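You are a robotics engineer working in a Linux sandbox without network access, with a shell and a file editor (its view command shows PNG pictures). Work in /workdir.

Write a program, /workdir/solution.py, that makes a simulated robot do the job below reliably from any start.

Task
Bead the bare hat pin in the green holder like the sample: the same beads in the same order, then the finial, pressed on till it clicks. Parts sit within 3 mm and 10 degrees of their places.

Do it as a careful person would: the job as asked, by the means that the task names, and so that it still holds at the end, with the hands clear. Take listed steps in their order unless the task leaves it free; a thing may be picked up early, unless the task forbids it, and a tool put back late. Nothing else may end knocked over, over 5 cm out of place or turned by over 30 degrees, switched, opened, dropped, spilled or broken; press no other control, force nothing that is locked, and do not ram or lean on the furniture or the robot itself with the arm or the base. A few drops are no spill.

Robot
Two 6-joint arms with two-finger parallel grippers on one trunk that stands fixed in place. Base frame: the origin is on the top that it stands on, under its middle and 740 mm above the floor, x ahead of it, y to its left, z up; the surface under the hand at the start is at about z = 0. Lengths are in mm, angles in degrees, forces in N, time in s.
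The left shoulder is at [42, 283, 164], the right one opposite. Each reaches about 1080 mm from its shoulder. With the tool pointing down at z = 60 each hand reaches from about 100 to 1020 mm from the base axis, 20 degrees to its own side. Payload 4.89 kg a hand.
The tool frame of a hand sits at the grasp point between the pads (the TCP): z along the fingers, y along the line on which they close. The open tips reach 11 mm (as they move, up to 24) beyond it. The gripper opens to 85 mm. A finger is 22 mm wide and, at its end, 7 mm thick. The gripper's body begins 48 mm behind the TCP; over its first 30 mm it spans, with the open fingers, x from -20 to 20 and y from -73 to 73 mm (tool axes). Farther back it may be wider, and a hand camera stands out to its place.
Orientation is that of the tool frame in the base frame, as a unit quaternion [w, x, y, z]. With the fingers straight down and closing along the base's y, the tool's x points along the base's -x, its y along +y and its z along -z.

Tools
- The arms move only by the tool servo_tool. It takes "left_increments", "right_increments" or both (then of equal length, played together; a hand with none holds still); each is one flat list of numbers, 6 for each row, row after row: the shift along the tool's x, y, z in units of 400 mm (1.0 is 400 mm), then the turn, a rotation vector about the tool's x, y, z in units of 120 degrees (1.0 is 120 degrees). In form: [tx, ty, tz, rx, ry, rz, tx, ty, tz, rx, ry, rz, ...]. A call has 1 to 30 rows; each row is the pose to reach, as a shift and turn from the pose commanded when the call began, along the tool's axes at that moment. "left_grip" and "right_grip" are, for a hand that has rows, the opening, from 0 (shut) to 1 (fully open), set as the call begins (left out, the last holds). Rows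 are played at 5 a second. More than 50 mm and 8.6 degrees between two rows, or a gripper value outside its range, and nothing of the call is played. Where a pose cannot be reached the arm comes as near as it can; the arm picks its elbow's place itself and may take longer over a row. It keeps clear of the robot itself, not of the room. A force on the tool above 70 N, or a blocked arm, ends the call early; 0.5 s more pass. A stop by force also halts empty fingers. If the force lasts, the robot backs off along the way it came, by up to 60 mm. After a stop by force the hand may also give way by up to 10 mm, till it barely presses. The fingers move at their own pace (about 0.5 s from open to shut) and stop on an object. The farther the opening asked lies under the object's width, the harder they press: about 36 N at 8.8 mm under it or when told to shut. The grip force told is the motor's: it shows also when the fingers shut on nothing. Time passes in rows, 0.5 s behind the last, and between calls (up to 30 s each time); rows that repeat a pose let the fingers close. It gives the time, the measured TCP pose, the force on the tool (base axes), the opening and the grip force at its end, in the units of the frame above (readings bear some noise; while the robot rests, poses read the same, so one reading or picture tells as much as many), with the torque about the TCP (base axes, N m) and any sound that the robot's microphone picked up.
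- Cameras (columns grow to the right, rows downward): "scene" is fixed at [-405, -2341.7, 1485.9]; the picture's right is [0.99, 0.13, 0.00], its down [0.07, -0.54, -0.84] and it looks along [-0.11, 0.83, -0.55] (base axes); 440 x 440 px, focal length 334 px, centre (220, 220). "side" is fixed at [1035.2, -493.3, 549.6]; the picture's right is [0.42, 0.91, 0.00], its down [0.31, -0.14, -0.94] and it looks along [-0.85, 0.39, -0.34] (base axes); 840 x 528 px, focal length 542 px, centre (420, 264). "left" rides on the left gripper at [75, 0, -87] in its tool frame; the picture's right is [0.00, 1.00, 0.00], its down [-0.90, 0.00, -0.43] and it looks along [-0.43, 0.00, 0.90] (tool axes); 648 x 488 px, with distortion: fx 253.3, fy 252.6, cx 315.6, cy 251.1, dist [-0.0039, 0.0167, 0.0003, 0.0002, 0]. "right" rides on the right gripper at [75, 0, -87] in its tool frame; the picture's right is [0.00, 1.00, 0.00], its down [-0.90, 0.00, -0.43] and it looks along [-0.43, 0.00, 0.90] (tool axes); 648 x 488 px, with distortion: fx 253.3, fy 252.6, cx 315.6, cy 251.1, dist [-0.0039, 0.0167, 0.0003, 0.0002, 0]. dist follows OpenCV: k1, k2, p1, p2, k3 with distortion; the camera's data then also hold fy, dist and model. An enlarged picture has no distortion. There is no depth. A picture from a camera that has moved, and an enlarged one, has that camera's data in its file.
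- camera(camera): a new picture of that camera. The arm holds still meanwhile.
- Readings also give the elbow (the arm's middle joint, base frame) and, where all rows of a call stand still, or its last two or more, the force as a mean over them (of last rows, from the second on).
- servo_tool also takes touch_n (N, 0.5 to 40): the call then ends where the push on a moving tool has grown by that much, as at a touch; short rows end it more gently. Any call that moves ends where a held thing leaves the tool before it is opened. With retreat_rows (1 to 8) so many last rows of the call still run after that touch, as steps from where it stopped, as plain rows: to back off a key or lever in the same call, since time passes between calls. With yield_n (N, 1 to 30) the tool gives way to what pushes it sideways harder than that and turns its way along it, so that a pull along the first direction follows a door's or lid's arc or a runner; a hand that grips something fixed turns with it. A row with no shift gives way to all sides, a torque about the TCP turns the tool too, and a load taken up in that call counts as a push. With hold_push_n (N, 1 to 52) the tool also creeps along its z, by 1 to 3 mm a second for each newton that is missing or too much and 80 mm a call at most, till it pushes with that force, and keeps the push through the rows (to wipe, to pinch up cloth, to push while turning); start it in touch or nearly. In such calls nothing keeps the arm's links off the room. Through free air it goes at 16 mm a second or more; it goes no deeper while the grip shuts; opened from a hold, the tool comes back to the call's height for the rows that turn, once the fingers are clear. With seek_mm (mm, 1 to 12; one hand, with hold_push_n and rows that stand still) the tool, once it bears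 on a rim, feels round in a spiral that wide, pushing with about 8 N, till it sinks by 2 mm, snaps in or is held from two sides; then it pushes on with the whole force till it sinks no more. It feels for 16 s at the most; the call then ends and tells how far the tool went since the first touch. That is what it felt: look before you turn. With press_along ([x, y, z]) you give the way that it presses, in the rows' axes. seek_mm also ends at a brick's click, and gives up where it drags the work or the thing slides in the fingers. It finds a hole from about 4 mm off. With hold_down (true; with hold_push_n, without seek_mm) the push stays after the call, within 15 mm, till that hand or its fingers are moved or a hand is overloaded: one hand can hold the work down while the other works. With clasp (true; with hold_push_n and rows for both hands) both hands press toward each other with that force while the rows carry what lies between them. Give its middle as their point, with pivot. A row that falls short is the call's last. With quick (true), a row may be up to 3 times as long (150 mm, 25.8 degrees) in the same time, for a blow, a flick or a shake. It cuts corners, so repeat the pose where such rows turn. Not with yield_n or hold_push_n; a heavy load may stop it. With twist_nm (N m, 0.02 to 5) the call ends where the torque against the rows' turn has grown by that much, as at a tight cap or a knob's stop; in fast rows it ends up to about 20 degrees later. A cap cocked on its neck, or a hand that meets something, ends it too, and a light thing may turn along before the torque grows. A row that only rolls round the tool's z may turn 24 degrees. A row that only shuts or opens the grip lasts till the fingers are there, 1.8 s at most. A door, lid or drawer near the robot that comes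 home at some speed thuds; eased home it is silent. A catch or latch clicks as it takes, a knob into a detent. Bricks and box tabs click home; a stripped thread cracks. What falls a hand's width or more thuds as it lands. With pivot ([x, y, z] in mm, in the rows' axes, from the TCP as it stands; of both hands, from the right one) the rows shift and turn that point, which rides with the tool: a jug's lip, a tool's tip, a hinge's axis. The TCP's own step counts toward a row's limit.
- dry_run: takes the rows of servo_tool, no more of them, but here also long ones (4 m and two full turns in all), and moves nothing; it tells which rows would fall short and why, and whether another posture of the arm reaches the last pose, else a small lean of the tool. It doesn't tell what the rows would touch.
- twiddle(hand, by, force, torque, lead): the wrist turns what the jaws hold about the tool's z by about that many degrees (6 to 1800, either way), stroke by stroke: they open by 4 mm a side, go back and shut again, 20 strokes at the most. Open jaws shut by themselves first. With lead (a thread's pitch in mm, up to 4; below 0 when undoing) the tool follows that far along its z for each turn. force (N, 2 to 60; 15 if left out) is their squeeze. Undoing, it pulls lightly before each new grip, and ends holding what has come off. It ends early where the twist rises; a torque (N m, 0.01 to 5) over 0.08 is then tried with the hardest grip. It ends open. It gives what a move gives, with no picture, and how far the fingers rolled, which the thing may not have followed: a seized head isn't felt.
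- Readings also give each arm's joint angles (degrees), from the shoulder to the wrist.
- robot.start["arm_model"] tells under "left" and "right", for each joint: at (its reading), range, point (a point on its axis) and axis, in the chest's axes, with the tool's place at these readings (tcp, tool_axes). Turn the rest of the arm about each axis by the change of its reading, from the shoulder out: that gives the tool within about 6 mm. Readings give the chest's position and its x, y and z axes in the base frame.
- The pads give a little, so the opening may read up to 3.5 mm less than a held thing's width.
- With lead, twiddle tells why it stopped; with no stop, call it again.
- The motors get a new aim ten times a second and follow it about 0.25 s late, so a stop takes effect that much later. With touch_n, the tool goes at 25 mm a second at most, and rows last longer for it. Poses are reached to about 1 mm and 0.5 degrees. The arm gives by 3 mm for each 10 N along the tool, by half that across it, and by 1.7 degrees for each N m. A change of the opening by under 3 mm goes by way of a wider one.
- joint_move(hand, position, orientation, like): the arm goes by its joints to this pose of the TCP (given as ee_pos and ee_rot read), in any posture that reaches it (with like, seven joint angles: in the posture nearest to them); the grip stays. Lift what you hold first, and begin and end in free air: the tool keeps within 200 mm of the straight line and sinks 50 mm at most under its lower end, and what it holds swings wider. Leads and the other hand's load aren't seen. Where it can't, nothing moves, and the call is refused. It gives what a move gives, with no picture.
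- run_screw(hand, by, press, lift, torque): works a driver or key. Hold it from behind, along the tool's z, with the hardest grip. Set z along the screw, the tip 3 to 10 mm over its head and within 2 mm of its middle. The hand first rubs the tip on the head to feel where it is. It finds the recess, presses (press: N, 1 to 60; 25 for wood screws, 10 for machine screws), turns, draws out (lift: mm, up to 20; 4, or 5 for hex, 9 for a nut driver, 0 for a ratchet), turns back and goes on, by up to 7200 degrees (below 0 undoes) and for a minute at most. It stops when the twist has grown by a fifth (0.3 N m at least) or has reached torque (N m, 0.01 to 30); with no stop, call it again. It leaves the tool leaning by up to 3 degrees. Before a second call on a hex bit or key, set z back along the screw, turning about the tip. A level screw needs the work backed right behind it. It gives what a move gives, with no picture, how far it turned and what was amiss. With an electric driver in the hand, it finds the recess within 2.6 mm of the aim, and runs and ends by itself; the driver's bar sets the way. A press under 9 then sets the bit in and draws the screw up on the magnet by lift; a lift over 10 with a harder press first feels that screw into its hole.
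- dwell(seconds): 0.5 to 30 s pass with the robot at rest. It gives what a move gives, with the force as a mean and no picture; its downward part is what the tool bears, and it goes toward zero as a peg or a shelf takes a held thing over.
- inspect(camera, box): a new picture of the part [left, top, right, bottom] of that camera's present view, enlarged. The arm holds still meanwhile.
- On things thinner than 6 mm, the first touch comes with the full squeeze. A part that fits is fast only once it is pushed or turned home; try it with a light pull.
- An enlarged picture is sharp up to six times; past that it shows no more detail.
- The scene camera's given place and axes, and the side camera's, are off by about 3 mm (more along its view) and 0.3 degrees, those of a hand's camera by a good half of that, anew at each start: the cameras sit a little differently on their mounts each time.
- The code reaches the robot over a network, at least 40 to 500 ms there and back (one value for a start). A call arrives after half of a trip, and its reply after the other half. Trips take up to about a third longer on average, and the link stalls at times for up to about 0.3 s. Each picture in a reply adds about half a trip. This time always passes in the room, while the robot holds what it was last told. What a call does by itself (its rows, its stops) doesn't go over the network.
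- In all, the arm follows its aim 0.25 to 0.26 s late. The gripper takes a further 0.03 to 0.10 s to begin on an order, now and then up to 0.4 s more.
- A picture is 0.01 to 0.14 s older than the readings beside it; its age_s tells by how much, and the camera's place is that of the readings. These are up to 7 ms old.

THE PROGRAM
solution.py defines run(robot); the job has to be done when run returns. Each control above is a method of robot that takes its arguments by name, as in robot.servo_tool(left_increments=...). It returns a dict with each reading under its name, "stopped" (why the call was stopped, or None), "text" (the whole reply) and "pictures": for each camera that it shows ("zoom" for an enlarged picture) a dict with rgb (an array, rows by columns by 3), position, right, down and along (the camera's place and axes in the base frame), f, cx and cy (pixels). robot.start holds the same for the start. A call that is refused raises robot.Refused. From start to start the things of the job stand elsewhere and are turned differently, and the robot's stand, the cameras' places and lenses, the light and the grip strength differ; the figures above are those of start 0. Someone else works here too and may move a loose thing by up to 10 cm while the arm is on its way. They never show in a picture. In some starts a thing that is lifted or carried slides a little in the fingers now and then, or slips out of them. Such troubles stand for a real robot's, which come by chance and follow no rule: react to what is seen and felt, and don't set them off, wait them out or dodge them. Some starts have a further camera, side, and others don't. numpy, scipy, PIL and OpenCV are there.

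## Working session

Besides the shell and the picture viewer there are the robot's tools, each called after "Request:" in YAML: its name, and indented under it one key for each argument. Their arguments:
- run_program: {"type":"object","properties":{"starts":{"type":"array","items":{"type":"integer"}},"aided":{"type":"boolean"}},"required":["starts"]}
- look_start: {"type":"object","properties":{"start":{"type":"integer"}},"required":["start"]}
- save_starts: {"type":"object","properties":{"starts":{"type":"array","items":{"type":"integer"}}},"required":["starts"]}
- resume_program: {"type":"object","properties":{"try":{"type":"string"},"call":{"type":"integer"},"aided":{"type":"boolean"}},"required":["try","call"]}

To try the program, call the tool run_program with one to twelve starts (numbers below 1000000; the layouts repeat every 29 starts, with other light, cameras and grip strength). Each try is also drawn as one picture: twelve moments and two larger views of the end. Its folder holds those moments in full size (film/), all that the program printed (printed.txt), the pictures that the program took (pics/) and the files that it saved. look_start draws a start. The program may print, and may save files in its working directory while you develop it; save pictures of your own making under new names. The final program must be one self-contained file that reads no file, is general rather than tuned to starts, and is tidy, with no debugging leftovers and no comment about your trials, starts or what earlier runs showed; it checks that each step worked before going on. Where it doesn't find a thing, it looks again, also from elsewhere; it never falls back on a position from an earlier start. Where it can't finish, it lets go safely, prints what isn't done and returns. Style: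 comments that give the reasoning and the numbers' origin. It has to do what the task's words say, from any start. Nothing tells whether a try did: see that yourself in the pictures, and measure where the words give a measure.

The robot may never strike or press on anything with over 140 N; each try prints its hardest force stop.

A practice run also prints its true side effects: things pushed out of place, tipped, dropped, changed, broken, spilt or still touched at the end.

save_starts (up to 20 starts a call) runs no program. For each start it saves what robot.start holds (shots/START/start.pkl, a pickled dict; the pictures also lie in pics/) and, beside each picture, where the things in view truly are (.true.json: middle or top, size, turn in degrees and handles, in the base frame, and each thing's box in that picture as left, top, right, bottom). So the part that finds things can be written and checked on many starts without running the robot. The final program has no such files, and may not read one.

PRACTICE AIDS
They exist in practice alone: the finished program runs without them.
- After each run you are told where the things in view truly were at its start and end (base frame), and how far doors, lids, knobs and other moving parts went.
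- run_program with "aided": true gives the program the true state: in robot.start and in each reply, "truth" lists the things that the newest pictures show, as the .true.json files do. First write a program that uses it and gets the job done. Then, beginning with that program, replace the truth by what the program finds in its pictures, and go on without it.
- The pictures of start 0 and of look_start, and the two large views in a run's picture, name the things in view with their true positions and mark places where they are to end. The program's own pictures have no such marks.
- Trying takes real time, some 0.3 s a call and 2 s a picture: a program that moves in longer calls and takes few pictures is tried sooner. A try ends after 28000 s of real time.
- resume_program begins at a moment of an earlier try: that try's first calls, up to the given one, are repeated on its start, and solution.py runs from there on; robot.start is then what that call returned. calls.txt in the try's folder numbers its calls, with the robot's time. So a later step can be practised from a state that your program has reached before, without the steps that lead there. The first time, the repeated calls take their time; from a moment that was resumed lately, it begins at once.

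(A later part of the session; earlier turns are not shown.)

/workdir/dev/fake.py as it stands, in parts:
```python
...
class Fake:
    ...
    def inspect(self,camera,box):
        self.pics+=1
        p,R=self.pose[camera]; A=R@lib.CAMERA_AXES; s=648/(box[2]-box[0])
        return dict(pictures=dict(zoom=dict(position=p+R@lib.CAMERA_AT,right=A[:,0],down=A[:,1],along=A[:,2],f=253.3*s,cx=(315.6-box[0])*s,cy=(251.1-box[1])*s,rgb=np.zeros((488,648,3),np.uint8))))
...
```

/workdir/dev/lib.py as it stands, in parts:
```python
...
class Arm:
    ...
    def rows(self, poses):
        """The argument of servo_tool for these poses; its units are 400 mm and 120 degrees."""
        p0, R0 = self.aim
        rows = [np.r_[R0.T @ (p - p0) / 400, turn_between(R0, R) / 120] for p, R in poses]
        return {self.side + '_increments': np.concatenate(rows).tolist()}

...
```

View /tmp/m.png

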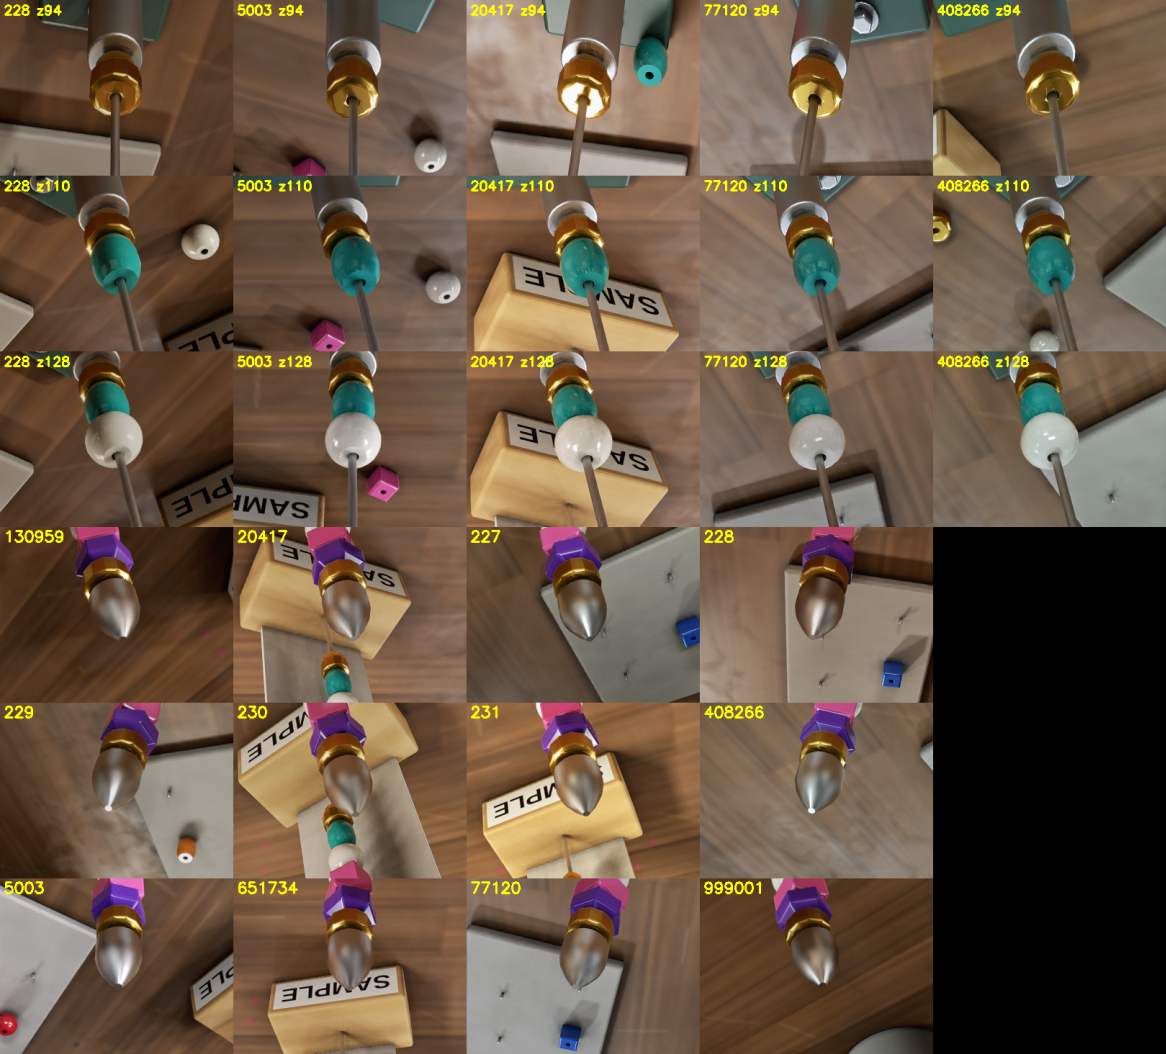

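```bash
cd /workdir/dev; cat > sheet.py <<'E'
import sys, glob, json, cv2, numpy as np
d='/workdir/runs/'+sys.argv[1]; first=int(sys.argv[2])
F=sorted(glob.glob(d+'/pics/*_zoom.png'))[first:]
ims=[]
for k,f in enumerate(F):
    im=cv2.resize(cv2.imread(f),(160,120),interpolation=cv2.INTER_AREA); cv2.putText(im,str(k+first),(3,14),0,0.5,(0,255,255),2); ims.append(im)
while len(ims)%10: ims.append(ims[0]*0)
cv2.imwrite(sys.argv[3],np.vstack([np.hstack(ims[k:k+10]) for k in range(0,len(ims),10)]))
E
python3 sheet.py 027_start230 19 /tmp/s230.png; python3 sheet.py 025_start177 19 /tmp/s177.png; python3 sheet.py 025_start184 19 /tmp/s184.png; python3 sheet.py 025_start191 19 /tmp/s191.png; python3 sheet.py 027_start228 19 /tmp/s228.png; python3 sheet.py 027_start231 19 /tmp/s231.png
```

```text
(no output)
```

View /tmp/s230.png

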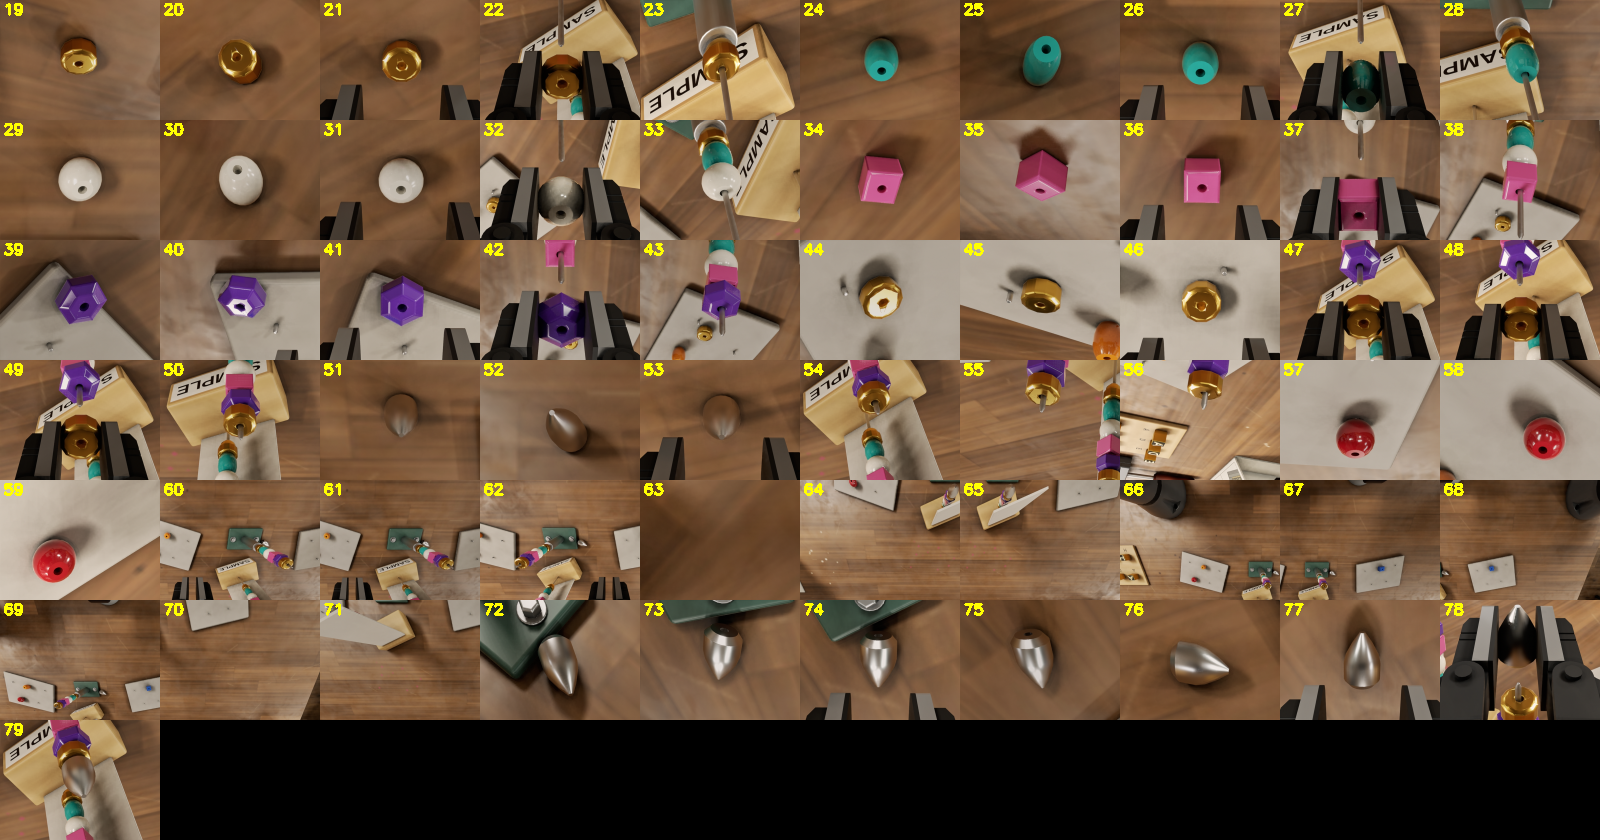

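View /tmp/s177.png

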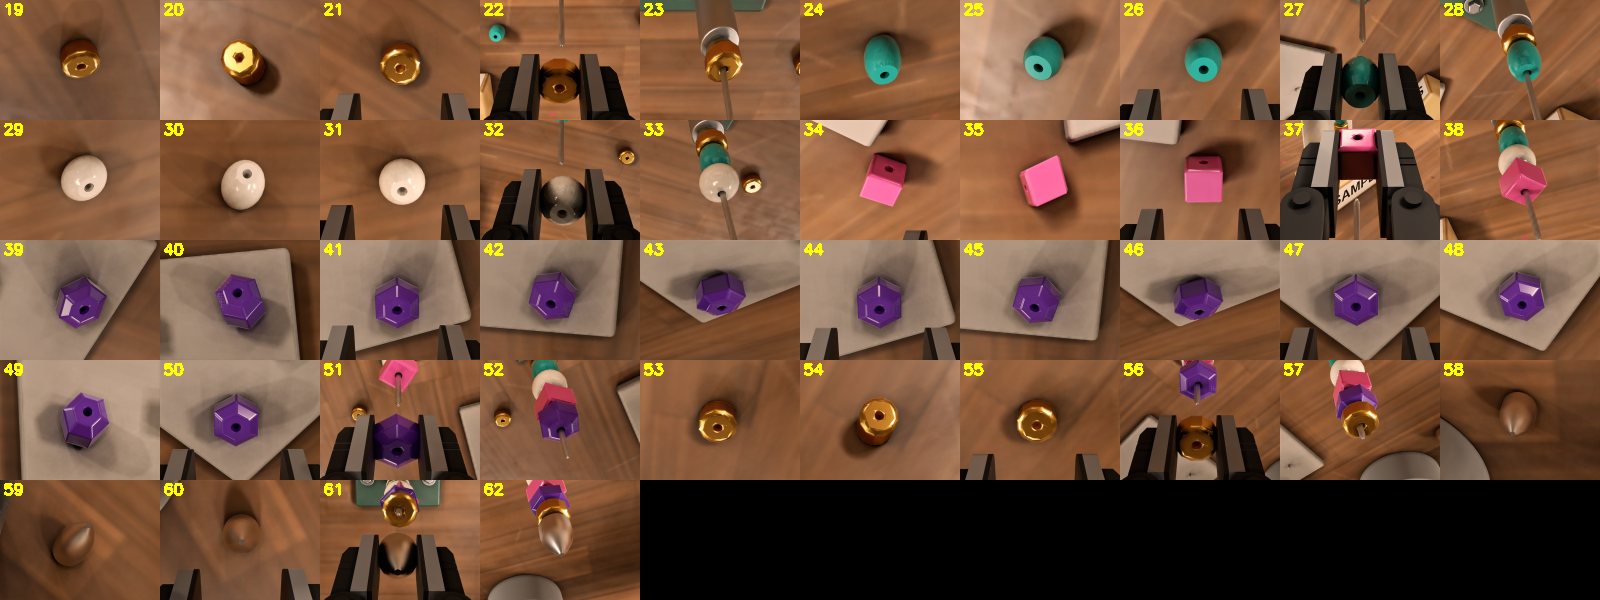

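```bash
cd /workdir/dev; python3 -c "
import cv2,numpy as np
r=lambda s: cv2.imread(f'/tmp/s{s}.png')
cv2.imwrite('/tmp/m1.png',cv2.resize(np.vstack([r(184),r(191)]),None,fx=0.85,fy=0.85,interpolation=cv2.INTER_AREA))
cv2.imwrite('/tmp/m2.png',cv2.resize(np.vstack([r(228),r(231)]),None,fx=0.85,fy=0.85,interpolation=cv2.INTER_AREA))"; python3 sheet.py 026_start223 19 /tmp/s223.png; grep -n -B3 -A3 dry_run ../runs/026_start223/calls.txt | grep -c dry_run; awk '{print $4}' ../runs/026_start223/calls.txt | tr '\n' ' ' | sed 's/servo_tool/s/g; s/inspect/I/g; s/dry_run/D/g; s/dwell/w/g'
```

```text
8
s s s I I s I I s I I s I I s I s I s I s I s I s I s I s I s s I s s I s I s I s s I s s s s D I s s s s s s I s s s s s s I s I s I s s D s s D I s s s s s I s s s s s s I s I s I s s D I s s s s s I s s s s s s I s I s I s s D I s s s s s I s s s s s s I s I s I s s D I s s s s s I s s s s s s I s I s I s s s D I s s s s s s I s I s s s s s s I s I s I s s D I s s s s s I s s s s s s I s s 
```

View /tmp/m1.png

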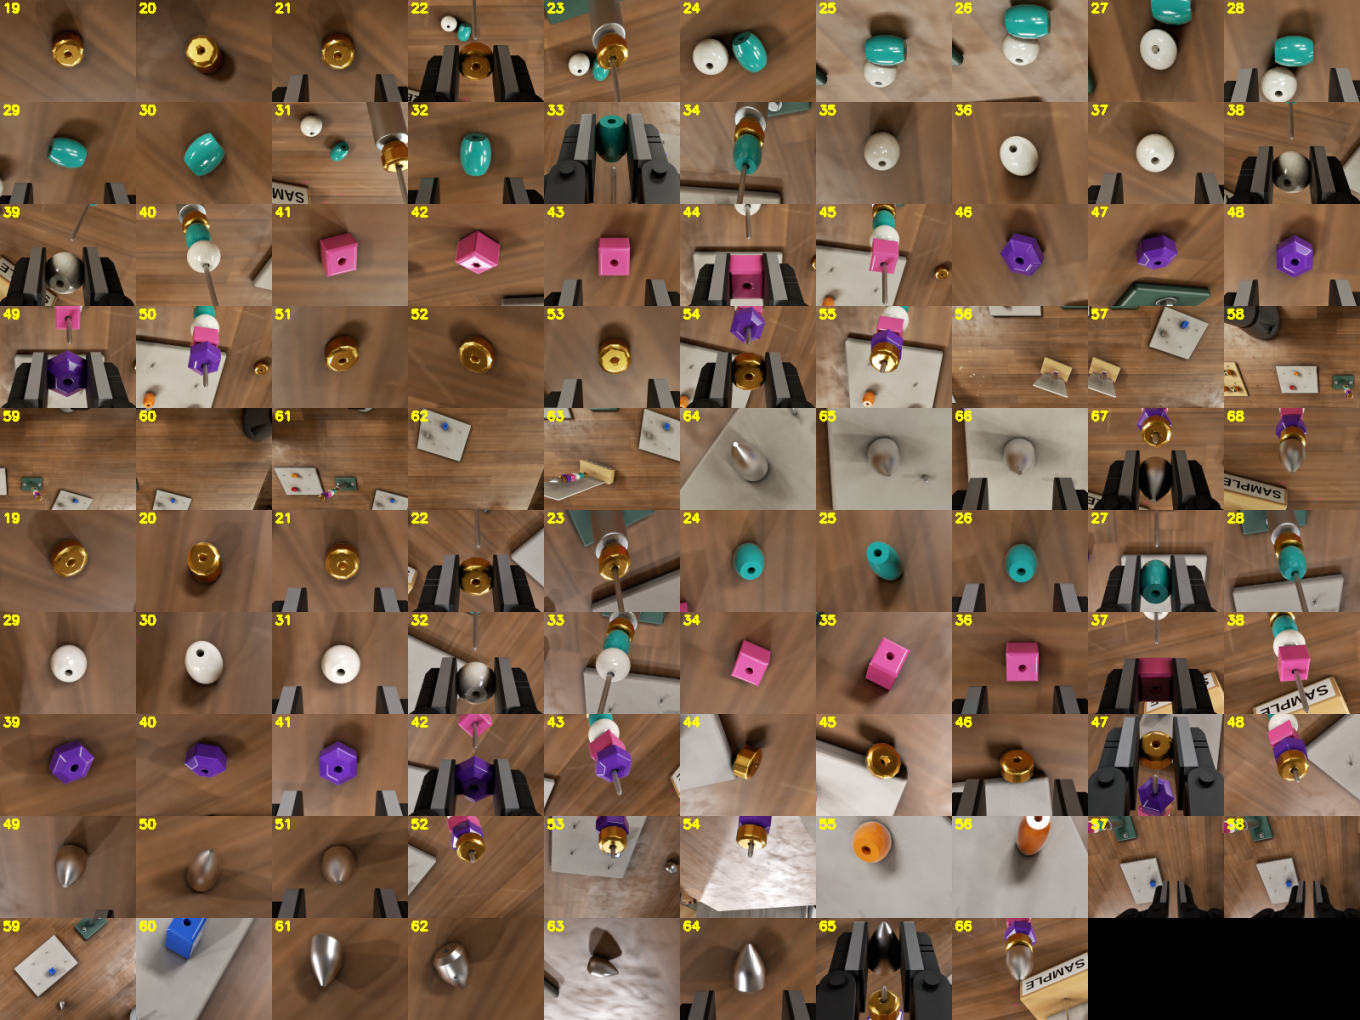

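View /tmp/m2.png

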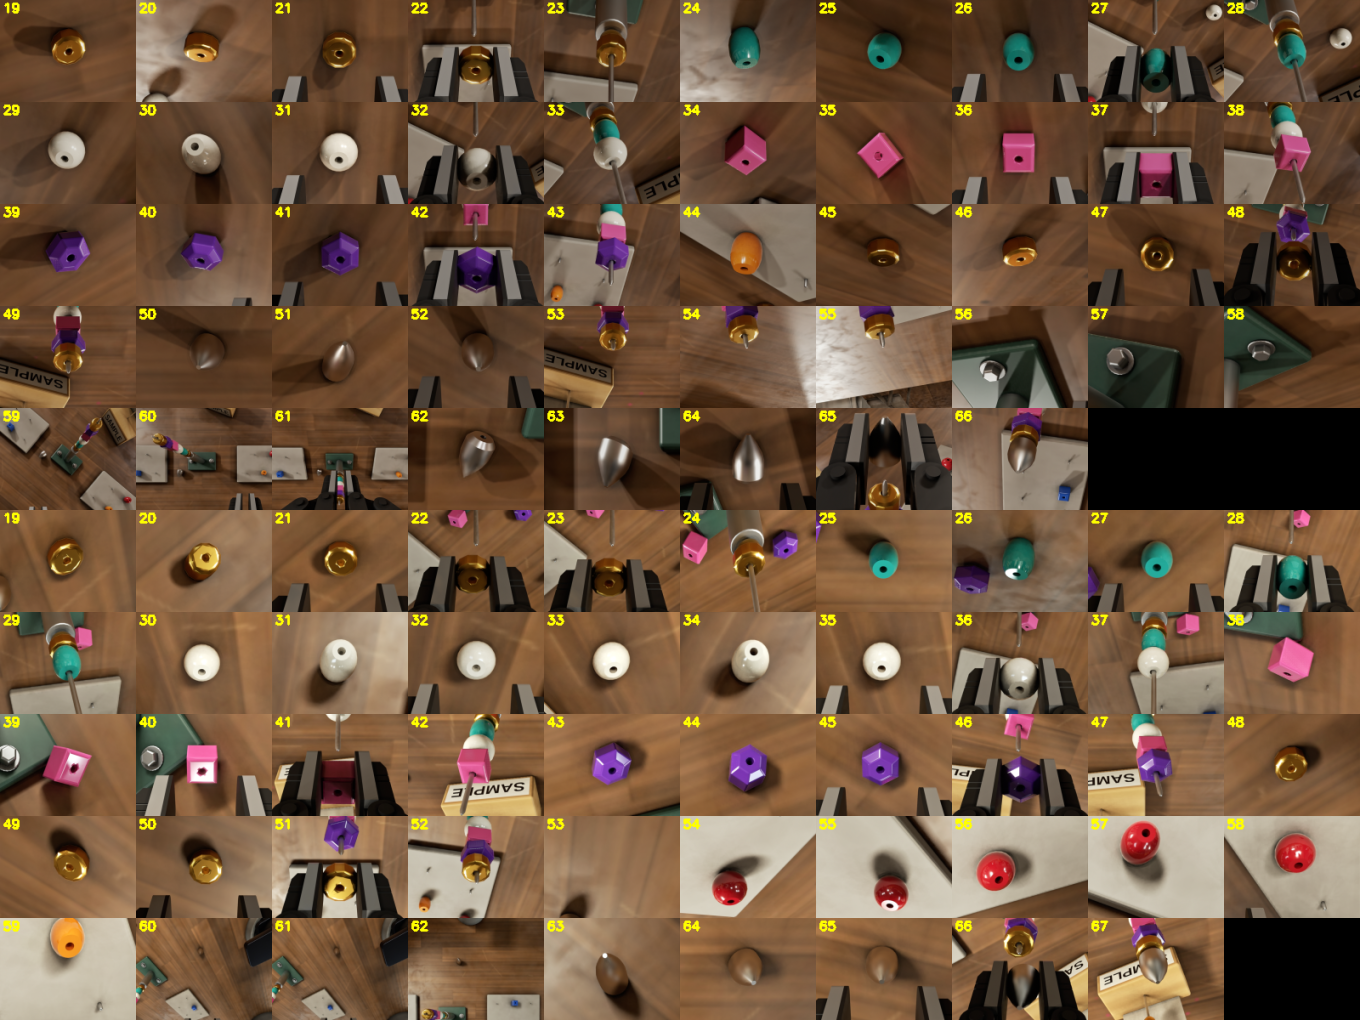

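```bash
cd /workdir; cp solution.py dev/final_025.py; for r in 025_start191 027_start228 027_start230; do echo $r; python3 - <<E
L=[l.split() for l in open('/workdir/runs/$r/calls.txt')]
n=-1
for l in L:
    if l[3]=='inspect': n+=1; l.append('pic%d'%n)
k={'025_start191':51,'027_start228':52,'027_start230':53}['$r']
i=[j for j,l in enumerate(L) if l[-1]=='pic%d'%k][0]
print(' | '.join(' '.join([l[0],l[1]]+l[3:]) for l in L[i-2:i+9]))
E
done; cat dev/p00_dbg.py; grep -n "slip" runs/024_start145/log.txt | head
```

```text
025_start191
174 414.9 servo_tool | 175 415.0 dry_run | 176 415.2 inspect pic51 | 177 418.8 servo_tool | 178 420.4 servo_tool | 179 421.8 servo_tool | 180 423.5 servo_tool | 181 426.7 servo_tool | 182 429.4 servo_tool | 183 429.5 inspect pic52 | 184 431.9 servo_tool
027_start228
173 426.2 servo_tool | 174 426.4 dry_run | 175 426.5 inspect pic52 | 176 430.2 servo_tool | 177 431.9 servo_tool | 178 433.4 servo_tool | 179 435.3 servo_tool | 180 439.9 servo_tool | 181 442.1 servo_tool | 182 442.2 inspect pic53 | 183 444.7 servo_tool
027_start230
197 411.5 servo_tool | 198 411.5 dry_run | 199 411.5 inspect pic53 | 200 415.0 servo_tool | 201 416.5 servo_tool | 202 417.9 servo_tool | 203 419.4 servo_tool | 204 423.6 servo_tool | 205 426.0 servo_tool | 206 426.1 inspect pic54 | 207 428.4 servo_tool
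import pickle, time, numpy as np  #DBG
np.set_printoptions(precision=2, suppress=True, linewidth=200)  #DBG
KEPT, LOG = [], open('log.txt', 'w')  #DBG
def note(*a): print(f'[{len(KEPT)} {time.process_time():.0f}s]', *a, file=LOG, flush=True)  #DBG
def keep(arm, v):  #DBG
    KEPT.append(dict(side=arm.side, cam=(v.position, v.axes, v.f, *v.middle), mount=arm.mount, gain=arm.gain, p=arm.p, R=arm.R, w=arm.width))  #DBG
    pickle.dump(KEPT, open('kept.pkl', 'wb'))  #DBG
137:[38 65s] TROUBLE the pink cube bead slipped out of the fingers
195:[52 84s] TROUBLE the purple faceted bead slipped out of the fingers
```

```bash
cd /workdir; cat > solution.py <<'E'
import cv2, numpy as np
def run(robot):
    s=robot.start
    print(s['text'][:900])
    for side in ('right','left'):
        if s[side+'_grip_width']<30:
            r=robot.inspect(camera=side, box=[216,230,416,380])
            print(side, r[side+'_grip_width'], r[side+'_finger_force'])
            for k in range(6):
                r=robot.dwell(seconds=2); print(r['time'], r[side+'_grip_width'], r[side+'_finger_force'], r.get('heard'))
            robot.inspect(camera=side, box=[216,230,416,380])
E
```

```text
(no output)
```

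Request:
resume_program:
  try: "025_start191"
  call: 180

```text
start 191: the program crashed; ended at 421 s after 1 calls; force stops 0; side effects: hp finial is still touched; picture: runs/028_start191/film.png
truly, at the start (base frame, mm): gold wheel bead middle [431.0, -42.0, 5.0], turned 109.0 degrees; teal barrel bead middle [226.0, -106.0, 10.0], turned -14.0 degrees; white round bead middle [454.0, -92.0, 9.0], turned -177.0 degrees; pink cube bead middle [273.0, -69.0, 8.0], turned -87.0 degrees; purple faceted bead middle [455.0, 56.0, 7.0], turned 94.0 degrees; gold wheel bead middle [450.0, -346.0, 9.0], turned -112.0 degrees; pin finial middle [221.0, 171.0, 13.0], turned -115.0 degrees; bare hat pin middle [350.0, -60.0, 100.0], turned -90.0 degrees; sample hat pin middle [547.0, -65.0, 115.0], turned -79.0 degrees; vacuum pot lid middle [1020.0, 230.0, 198.0], turned to -0.0 degrees (shut 0.0, open 100.0); red round bead middle [403.0, -316.0, 19.0], turned -76.0 degrees; orange barrel bead middle [338.0, -304.0, 20.0], turned -76.0 degrees; bead board middle [367.0, -296.0, 8.0], turned -76.0 degrees; vacuum pot switch middle [955.0, 102.0, 98.0], turned to 0.0 degrees (shut 0.0, open 90.0)
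truly, at the end (base frame, mm): gold wheel bead middle [351.0, -60.0, 95.0], turned 89.0 degrees; teal barrel bead middle [350.0, -60.0, 110.0], turned 2.0 degrees; white round bead middle [350.0, -60.0, 129.0], turned -146.0 degrees; pink cube bead middle [350.0, -61.0, 146.0], turned -105.0 degrees; purple faceted bead middle [350.0, -59.0, 161.0], turned 120.0 degrees; gold wheel bead middle [350.0, -60.0, 173.0], turned -31.0 degrees; pin finial middle [221.0, 171.0, 66.0], turned -115.0 degrees; blue cube bead middle [310.0, 140.0, 18.0], turned -90.0 degrees; bead board middle [340.0, 140.0, 8.0], turned -90.0 degrees; bare hat pin middle [350.0, -60.0, 100.0], turned -90.0 degrees; sample hat pin middle [547.0, -65.0, 115.0], turned -79.0 degrees
truly, parts that move: vacuum pot lid turns from 0 (shut) to 100 (open) degrees: -0 at the start, -0 to -0 on the way, -0 at the end; vacuum pot switch turns from 0 (shut) to 90 (open) degrees: 0 at the start, 0 to 0 on the way, 0 at the end
time: 420.8
left_ee_pos: [-198.8, 656.1, 668.3]
left_ee_rot: [0.001, 0.984, -0.175, 0.002]
left_force: [0.7, 0.0, 0.3]
left_mean force: [-0.18, 0.07, 0.13]
left_wrist_torque: [0.01, -0.04, 0.0]
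left_grip_width: 85.2
left_finger_force: 0.1
left_joint angles: [-160.0, 0.1, 0.0, 34.7, 34.6, 90.1, -0.2]
left_elbow: [63.1, 428.4, 587.1]
right_ee_pos: [222.6, 169.5, 78.0]
right_ee_rot: [0.001, 0.925, -0.38, 0.004]
right_force: [-1.0, 0.9, -0.4]
right_mean force: [-0.16, -0.12, 0.37]
right_wrist_torque: [-0.01, -0.03, -0.03]
right_grip_width: 16.8
right_finger_force: 23.7
right_joint angles: [62.1, 24.9, 0.0, 100.9, 125.8, 90.4, -73.3]
right_elbow: [139.0, -257.9, 548.8]
right joints allow a turn about the tool's z of: [240.0, -100.0]
chest position: [-0.1, -0.1, 163.9]
chest axes: [[1.0, 0.0, 0.0], [0.0, 1.0, 0.0], [0.0, 0.0, 1.0]]
Traceback (most recent call last):
  File "solution.py", line 8, in run
    print(side, r[side+'_grip_width'], r[side+'_finger_force'])
                ~^^^^^^^^^^^^^^^^^^^^
KeyError: 'right_grip_width'
```

Request:
resume_program:
  try: "025_start191"
  call: 181

```text
start 191: the program crashed; ended at 426 s after 1 calls; force stops 0; side effects: hp finial is still touched; picture: runs/029_start191/film.png
truly, at the start (base frame, mm): gold wheel bead middle [431.0, -42.0, 5.0], turned 109.0 degrees; teal barrel bead middle [226.0, -106.0, 10.0], turned -14.0 degrees; white round bead middle [454.0, -92.0, 9.0], turned -177.0 degrees; pink cube bead middle [273.0, -69.0, 8.0], turned -87.0 degrees; purple faceted bead middle [455.0, 56.0, 7.0], turned 94.0 degrees; gold wheel bead middle [450.0, -346.0, 9.0], turned -112.0 degrees; pin finial middle [221.0, 171.0, 13.0], turned -115.0 degrees; bare hat pin middle [350.0, -60.0, 100.0], turned -90.0 degrees; sample hat pin middle [547.0, -65.0, 115.0], turned -79.0 degrees; vacuum pot lid middle [1020.0, 230.0, 198.0], turned to -0.0 degrees (shut 0.0, open 100.0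); red round bead middle [403.0, -316.0, 19.0], turned -76.0 degrees; orange barrel bead middle [338.0, -304.0, 20.0], turned -76.0 degrees; bead board middle [367.0, -296.0, 8.0], turned -76.0 degrees; vacuum pot switch middle [955.0, 102.0, 98.0], turned to 0.0 degrees (shut 0.0, open 90.0)
truly, at the end (base frame, mm): gold wheel bead middle [351.0, -60.0, 95.0], turned 89.0 degrees; teal barrel bead middle [350.0, -60.0, 110.0], turned 2.0 degrees; white round bead middle [350.0, -60.0, 129.0], turned -146.0 degrees; pink cube bead middle [350.0, -61.0, 146.0], turned -105.0 degrees; purple faceted bead middle [350.0, -59.0, 161.0], turned 120.0 degrees; gold wheel bead middle [350.0, -60.0, 173.0], turned -31.0 degrees; pin finial middle [343.0, -54.0, 210.0], turned -116.0 degrees; bare hat pin middle [350.0, -60.0, 100.0], turned -90.0 degrees; sample hat pin middle [547.0, -65.0, 115.0], turned -79.0 degrees; blue cube bead middle [310.0, 140.0, 18.0], turned -90.0 degrees; bead board middle [340.0, 140.0, 8.0], turned -90.0 degrees; orange barrel bead middle [338.0, -304.0, 20.0], turned -76.0 degrees; bead board middle [367.0, -296.0, 8.0], turned -76.0 degrees; red round bead middle [403.0, -316.0, 19.0], turned -76.0 degrees
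truly, parts that move: vacuum pot lid turns from 0 (shut) to 100 (open) degrees: -0 at the start, -0 to -0 on the way, -0 at the end; vacuum pot switch turns from 0 (shut) to 90 (open) degrees: 0 at the start, 0 to 0 on the way, 0 at the end
time: 425.4
left_ee_pos: [-198.9, 656.1, 668.3]
left_ee_rot: [0.001, 0.984, -0.175, 0.002]
left_force: [0.7, 0.0, 0.3]
left_mean force: [-0.17, 0.06, 0.11]
left_wrist_torque: [0.01, -0.04, 0.0]
left_grip_width: 85.2
left_finger_force: 0.1
left_joint angles: [-160.0, 0.1, 0.0, 34.7, 34.6, 90.1, -0.2]
left_elbow: [63.1, 428.4, 587.1]
right_ee_pos: [344.7, -55.3, 222.3]
right_ee_rot: [0.001, 0.924, -0.383, 0.001]
right_force: [-1.0, 0.9, -0.4]
right_mean force: [-0.06, -0.49, 0.21]
right_wrist_torque: [-0.01, -0.03, -0.03]
right_grip_width: 16.8
right_finger_force: 23.7
right_joint angles: [35.2, -3.9, 0.0, 112.2, 108.3, 90.1, -99.7]
right_elbow: [34.0, -429.9, 587.8]
right joints allow a turn about the tool's z of: [270.0, -70.0]
chest position: [-0.1, -0.1, 163.9]
chest axes: [[1.0, 0.0, 0.0], [0.0, 1.0, 0.0], [0.0, 0.0, 1.0]]
Traceback (most recent call last):
  File "solution.py", line 8, in run
    print(side, r[side+'_grip_width'], r[side+'_finger_force'])
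                ~^^^^^^^^^^^^^^^^^^^^
KeyError: 'right_grip_width'
```

```bash
cd /workdir; cat > solution.py <<'E'
def run(robot):
    s=robot.start
    print(s['time'], [(side, s[side+'_grip_width'], s[side+'_finger_force'], s[side+'_ee_pos']) for side in ('right','left')], s.get('heard'), s.get('stopped'))
E
```

```text
(no output)
```

Request:
resume_program:
  try: "027_start228"
  call: 180

```text
start 228: the program ran to its end; ended at 437 s after 0 calls; force stops 0; side effects: hp finial is still touched; picture: runs/030_start228/film.png
truly, at the start (base frame, mm): gold wheel bead middle [459.0, 10.0, 5.0], turned 71.0 degrees; teal barrel bead middle [469.0, -213.0, 10.0], turned -15.0 degrees; white round bead middle [449.0, -80.0, 9.0], turned 141.0 degrees; pink cube bead middle [248.0, -138.0, 8.0], turned -102.0 degrees; purple faceted bead middle [195.0, 196.0, 7.0], turned -4.0 degrees; sample hat pin middle [542.0, -119.0, 115.0], turned -111.0 degrees; bare hat pin middle [350.0, -60.0, 100.0], turned -90.0 degrees; red round bead middle [370.0, -288.0, 19.0], turned -90.0 degrees; vacuum pot lid middle [1020.0, 230.0, 198.0], turned to -0.0 degrees (shut 0.0, open 100.0); orange barrel bead middle [310.0, -260.0, 20.0], turned -90.0 degrees; bead board middle [340.0, -260.0, 8.0], turned -90.0 degrees
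truly, at the end (base frame, mm): gold wheel bead middle [350.0, -60.0, 95.0], turned 76.0 degrees; teal barrel bead middle [350.0, -61.0, 110.0], turned 31.0 degrees; white round bead middle [350.0, -61.0, 129.0], turned 172.0 degrees; pink cube bead middle [350.0, -61.0, 146.0], turned -90.0 degrees; purple faceted bead middle [351.0, -60.0, 161.0], turned -30.0 degrees; gold wheel bead middle [351.0, -60.0, 173.0], turned -179.0 degrees; pin finial middle [358.0, -62.0, 211.0], turned -42.0 degrees; bare hat pin middle [350.0, -60.0, 100.0], turned -90.0 degrees; sample hat pin middle [542.0, -119.0, 115.0], turned -111.0 degrees; orange barrel bead middle [310.0, -260.0, 20.0], turned -90.0 degrees; blue cube bead middle [310.0, 140.0, 18.0], turned -90.0 degrees; bead board middle [340.0, -260.0, 8.0], turned -90.0 degrees; bead board middle [340.0, 140.0, 8.0], turned -90.0 degrees; red round bead middle [370.0, -288.0, 19.0], turned -90.0 degrees
truly, parts that move: vacuum pot lid turns from 0 (shut) to 100 (open) degrees: -0 at the start, -0 to -0 on the way, -0 at the end
437.3 [('right', 16.2, 23.3, [358.5, -61.9, 222.7]), ('left', 85.2, 0.0, [-199.2, 657.5, 669.1])] None None
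```

Request:
resume_program:
  try: "027_start230"
  call: 204

```text
start 230: the program ran to its end; ended at 424 s after 0 calls; force stops 0; side effects: hp finial is still touched; picture: runs/031_start230/film.png
truly, at the start (base frame, mm): gold wheel bead middle [374.0, 0.0, 5.0], turned 71.0 degrees; teal barrel bead middle [142.0, -127.0, 10.0], turned -141.0 degrees; white round bead middle [224.0, -111.0, 9.0], turned -157.0 degrees; pink cube bead middle [178.0, -78.0, 8.0], turned 115.0 degrees; purple faceted bead middle [263.0, 204.0, 17.0], turned 121.0 degrees; gold wheel bead middle [313.0, -282.0, 15.0], turned 143.0 degrees; pin finial middle [274.0, -5.0, 13.0], turned 32.0 degrees; sample hat pin middle [402.0, -121.0, 115.0], turned -69.0 degrees; bare hat pin middle [300.0, -110.0, 100.0], turned -90.0 degrees; red round bead middle [337.0, -365.0, 19.0], turned -107.0 degrees; bead board middle [321.0, 133.0, 8.0], turned -78.0 degrees
truly, at the end (base frame, mm): gold wheel bead middle [300.0, -110.0, 95.0], turned 90.0 degrees; teal barrel bead middle [299.0, -110.0, 110.0], turned -147.0 degrees; white round bead middle [299.0, -110.0, 129.0], turned 173.0 degrees; pink cube bead middle [299.0, -110.0, 146.0], turned 90.0 degrees; purple faceted bead middle [299.0, -110.0, 161.0], turned 90.0 degrees; gold wheel bead middle [299.0, -110.0, 173.0], turned 150.0 degrees; pin finial middle [305.0, -117.0, 211.0], turned 0.0 degrees; bare hat pin middle [300.0, -110.0, 100.0], turned -90.0 degrees; sample hat pin middle [402.0, -121.0, 115.0], turned -69.0 degrees; orange barrel bead middle [287.0, -322.0, 20.0], turned -107.0 degrees; bead board middle [316.0, -331.0, 8.0], turned -107.0 degrees; blue cube bead middle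 [293.0, 127.0, 18.0], turned -79.0 degrees; red round bead middle [337.0, -366.0, 19.0], turned -107.0 degrees; bead board middle [322.0, 133.0, 8.0], turned -79.0 degrees
423.6 [('right', 16.1, 19.1, [304.3, -116.1, 221.4]), ('left', 85.5, 0.1, [-197.6, 657.3, 668.4])] None None
```

```bash
cd /workdir; cp dev/final_025.py solution.py; for d in runs/02[567]_*; do cmp -s $d/solution.py solution.py || echo "differs $d"; done; python3 -m py_compile solution.py && echo compiles; grep -c "DBG\|open(" solution.py; wc -l solution.py
```

```text
compiles
0
1893 solution.py
```

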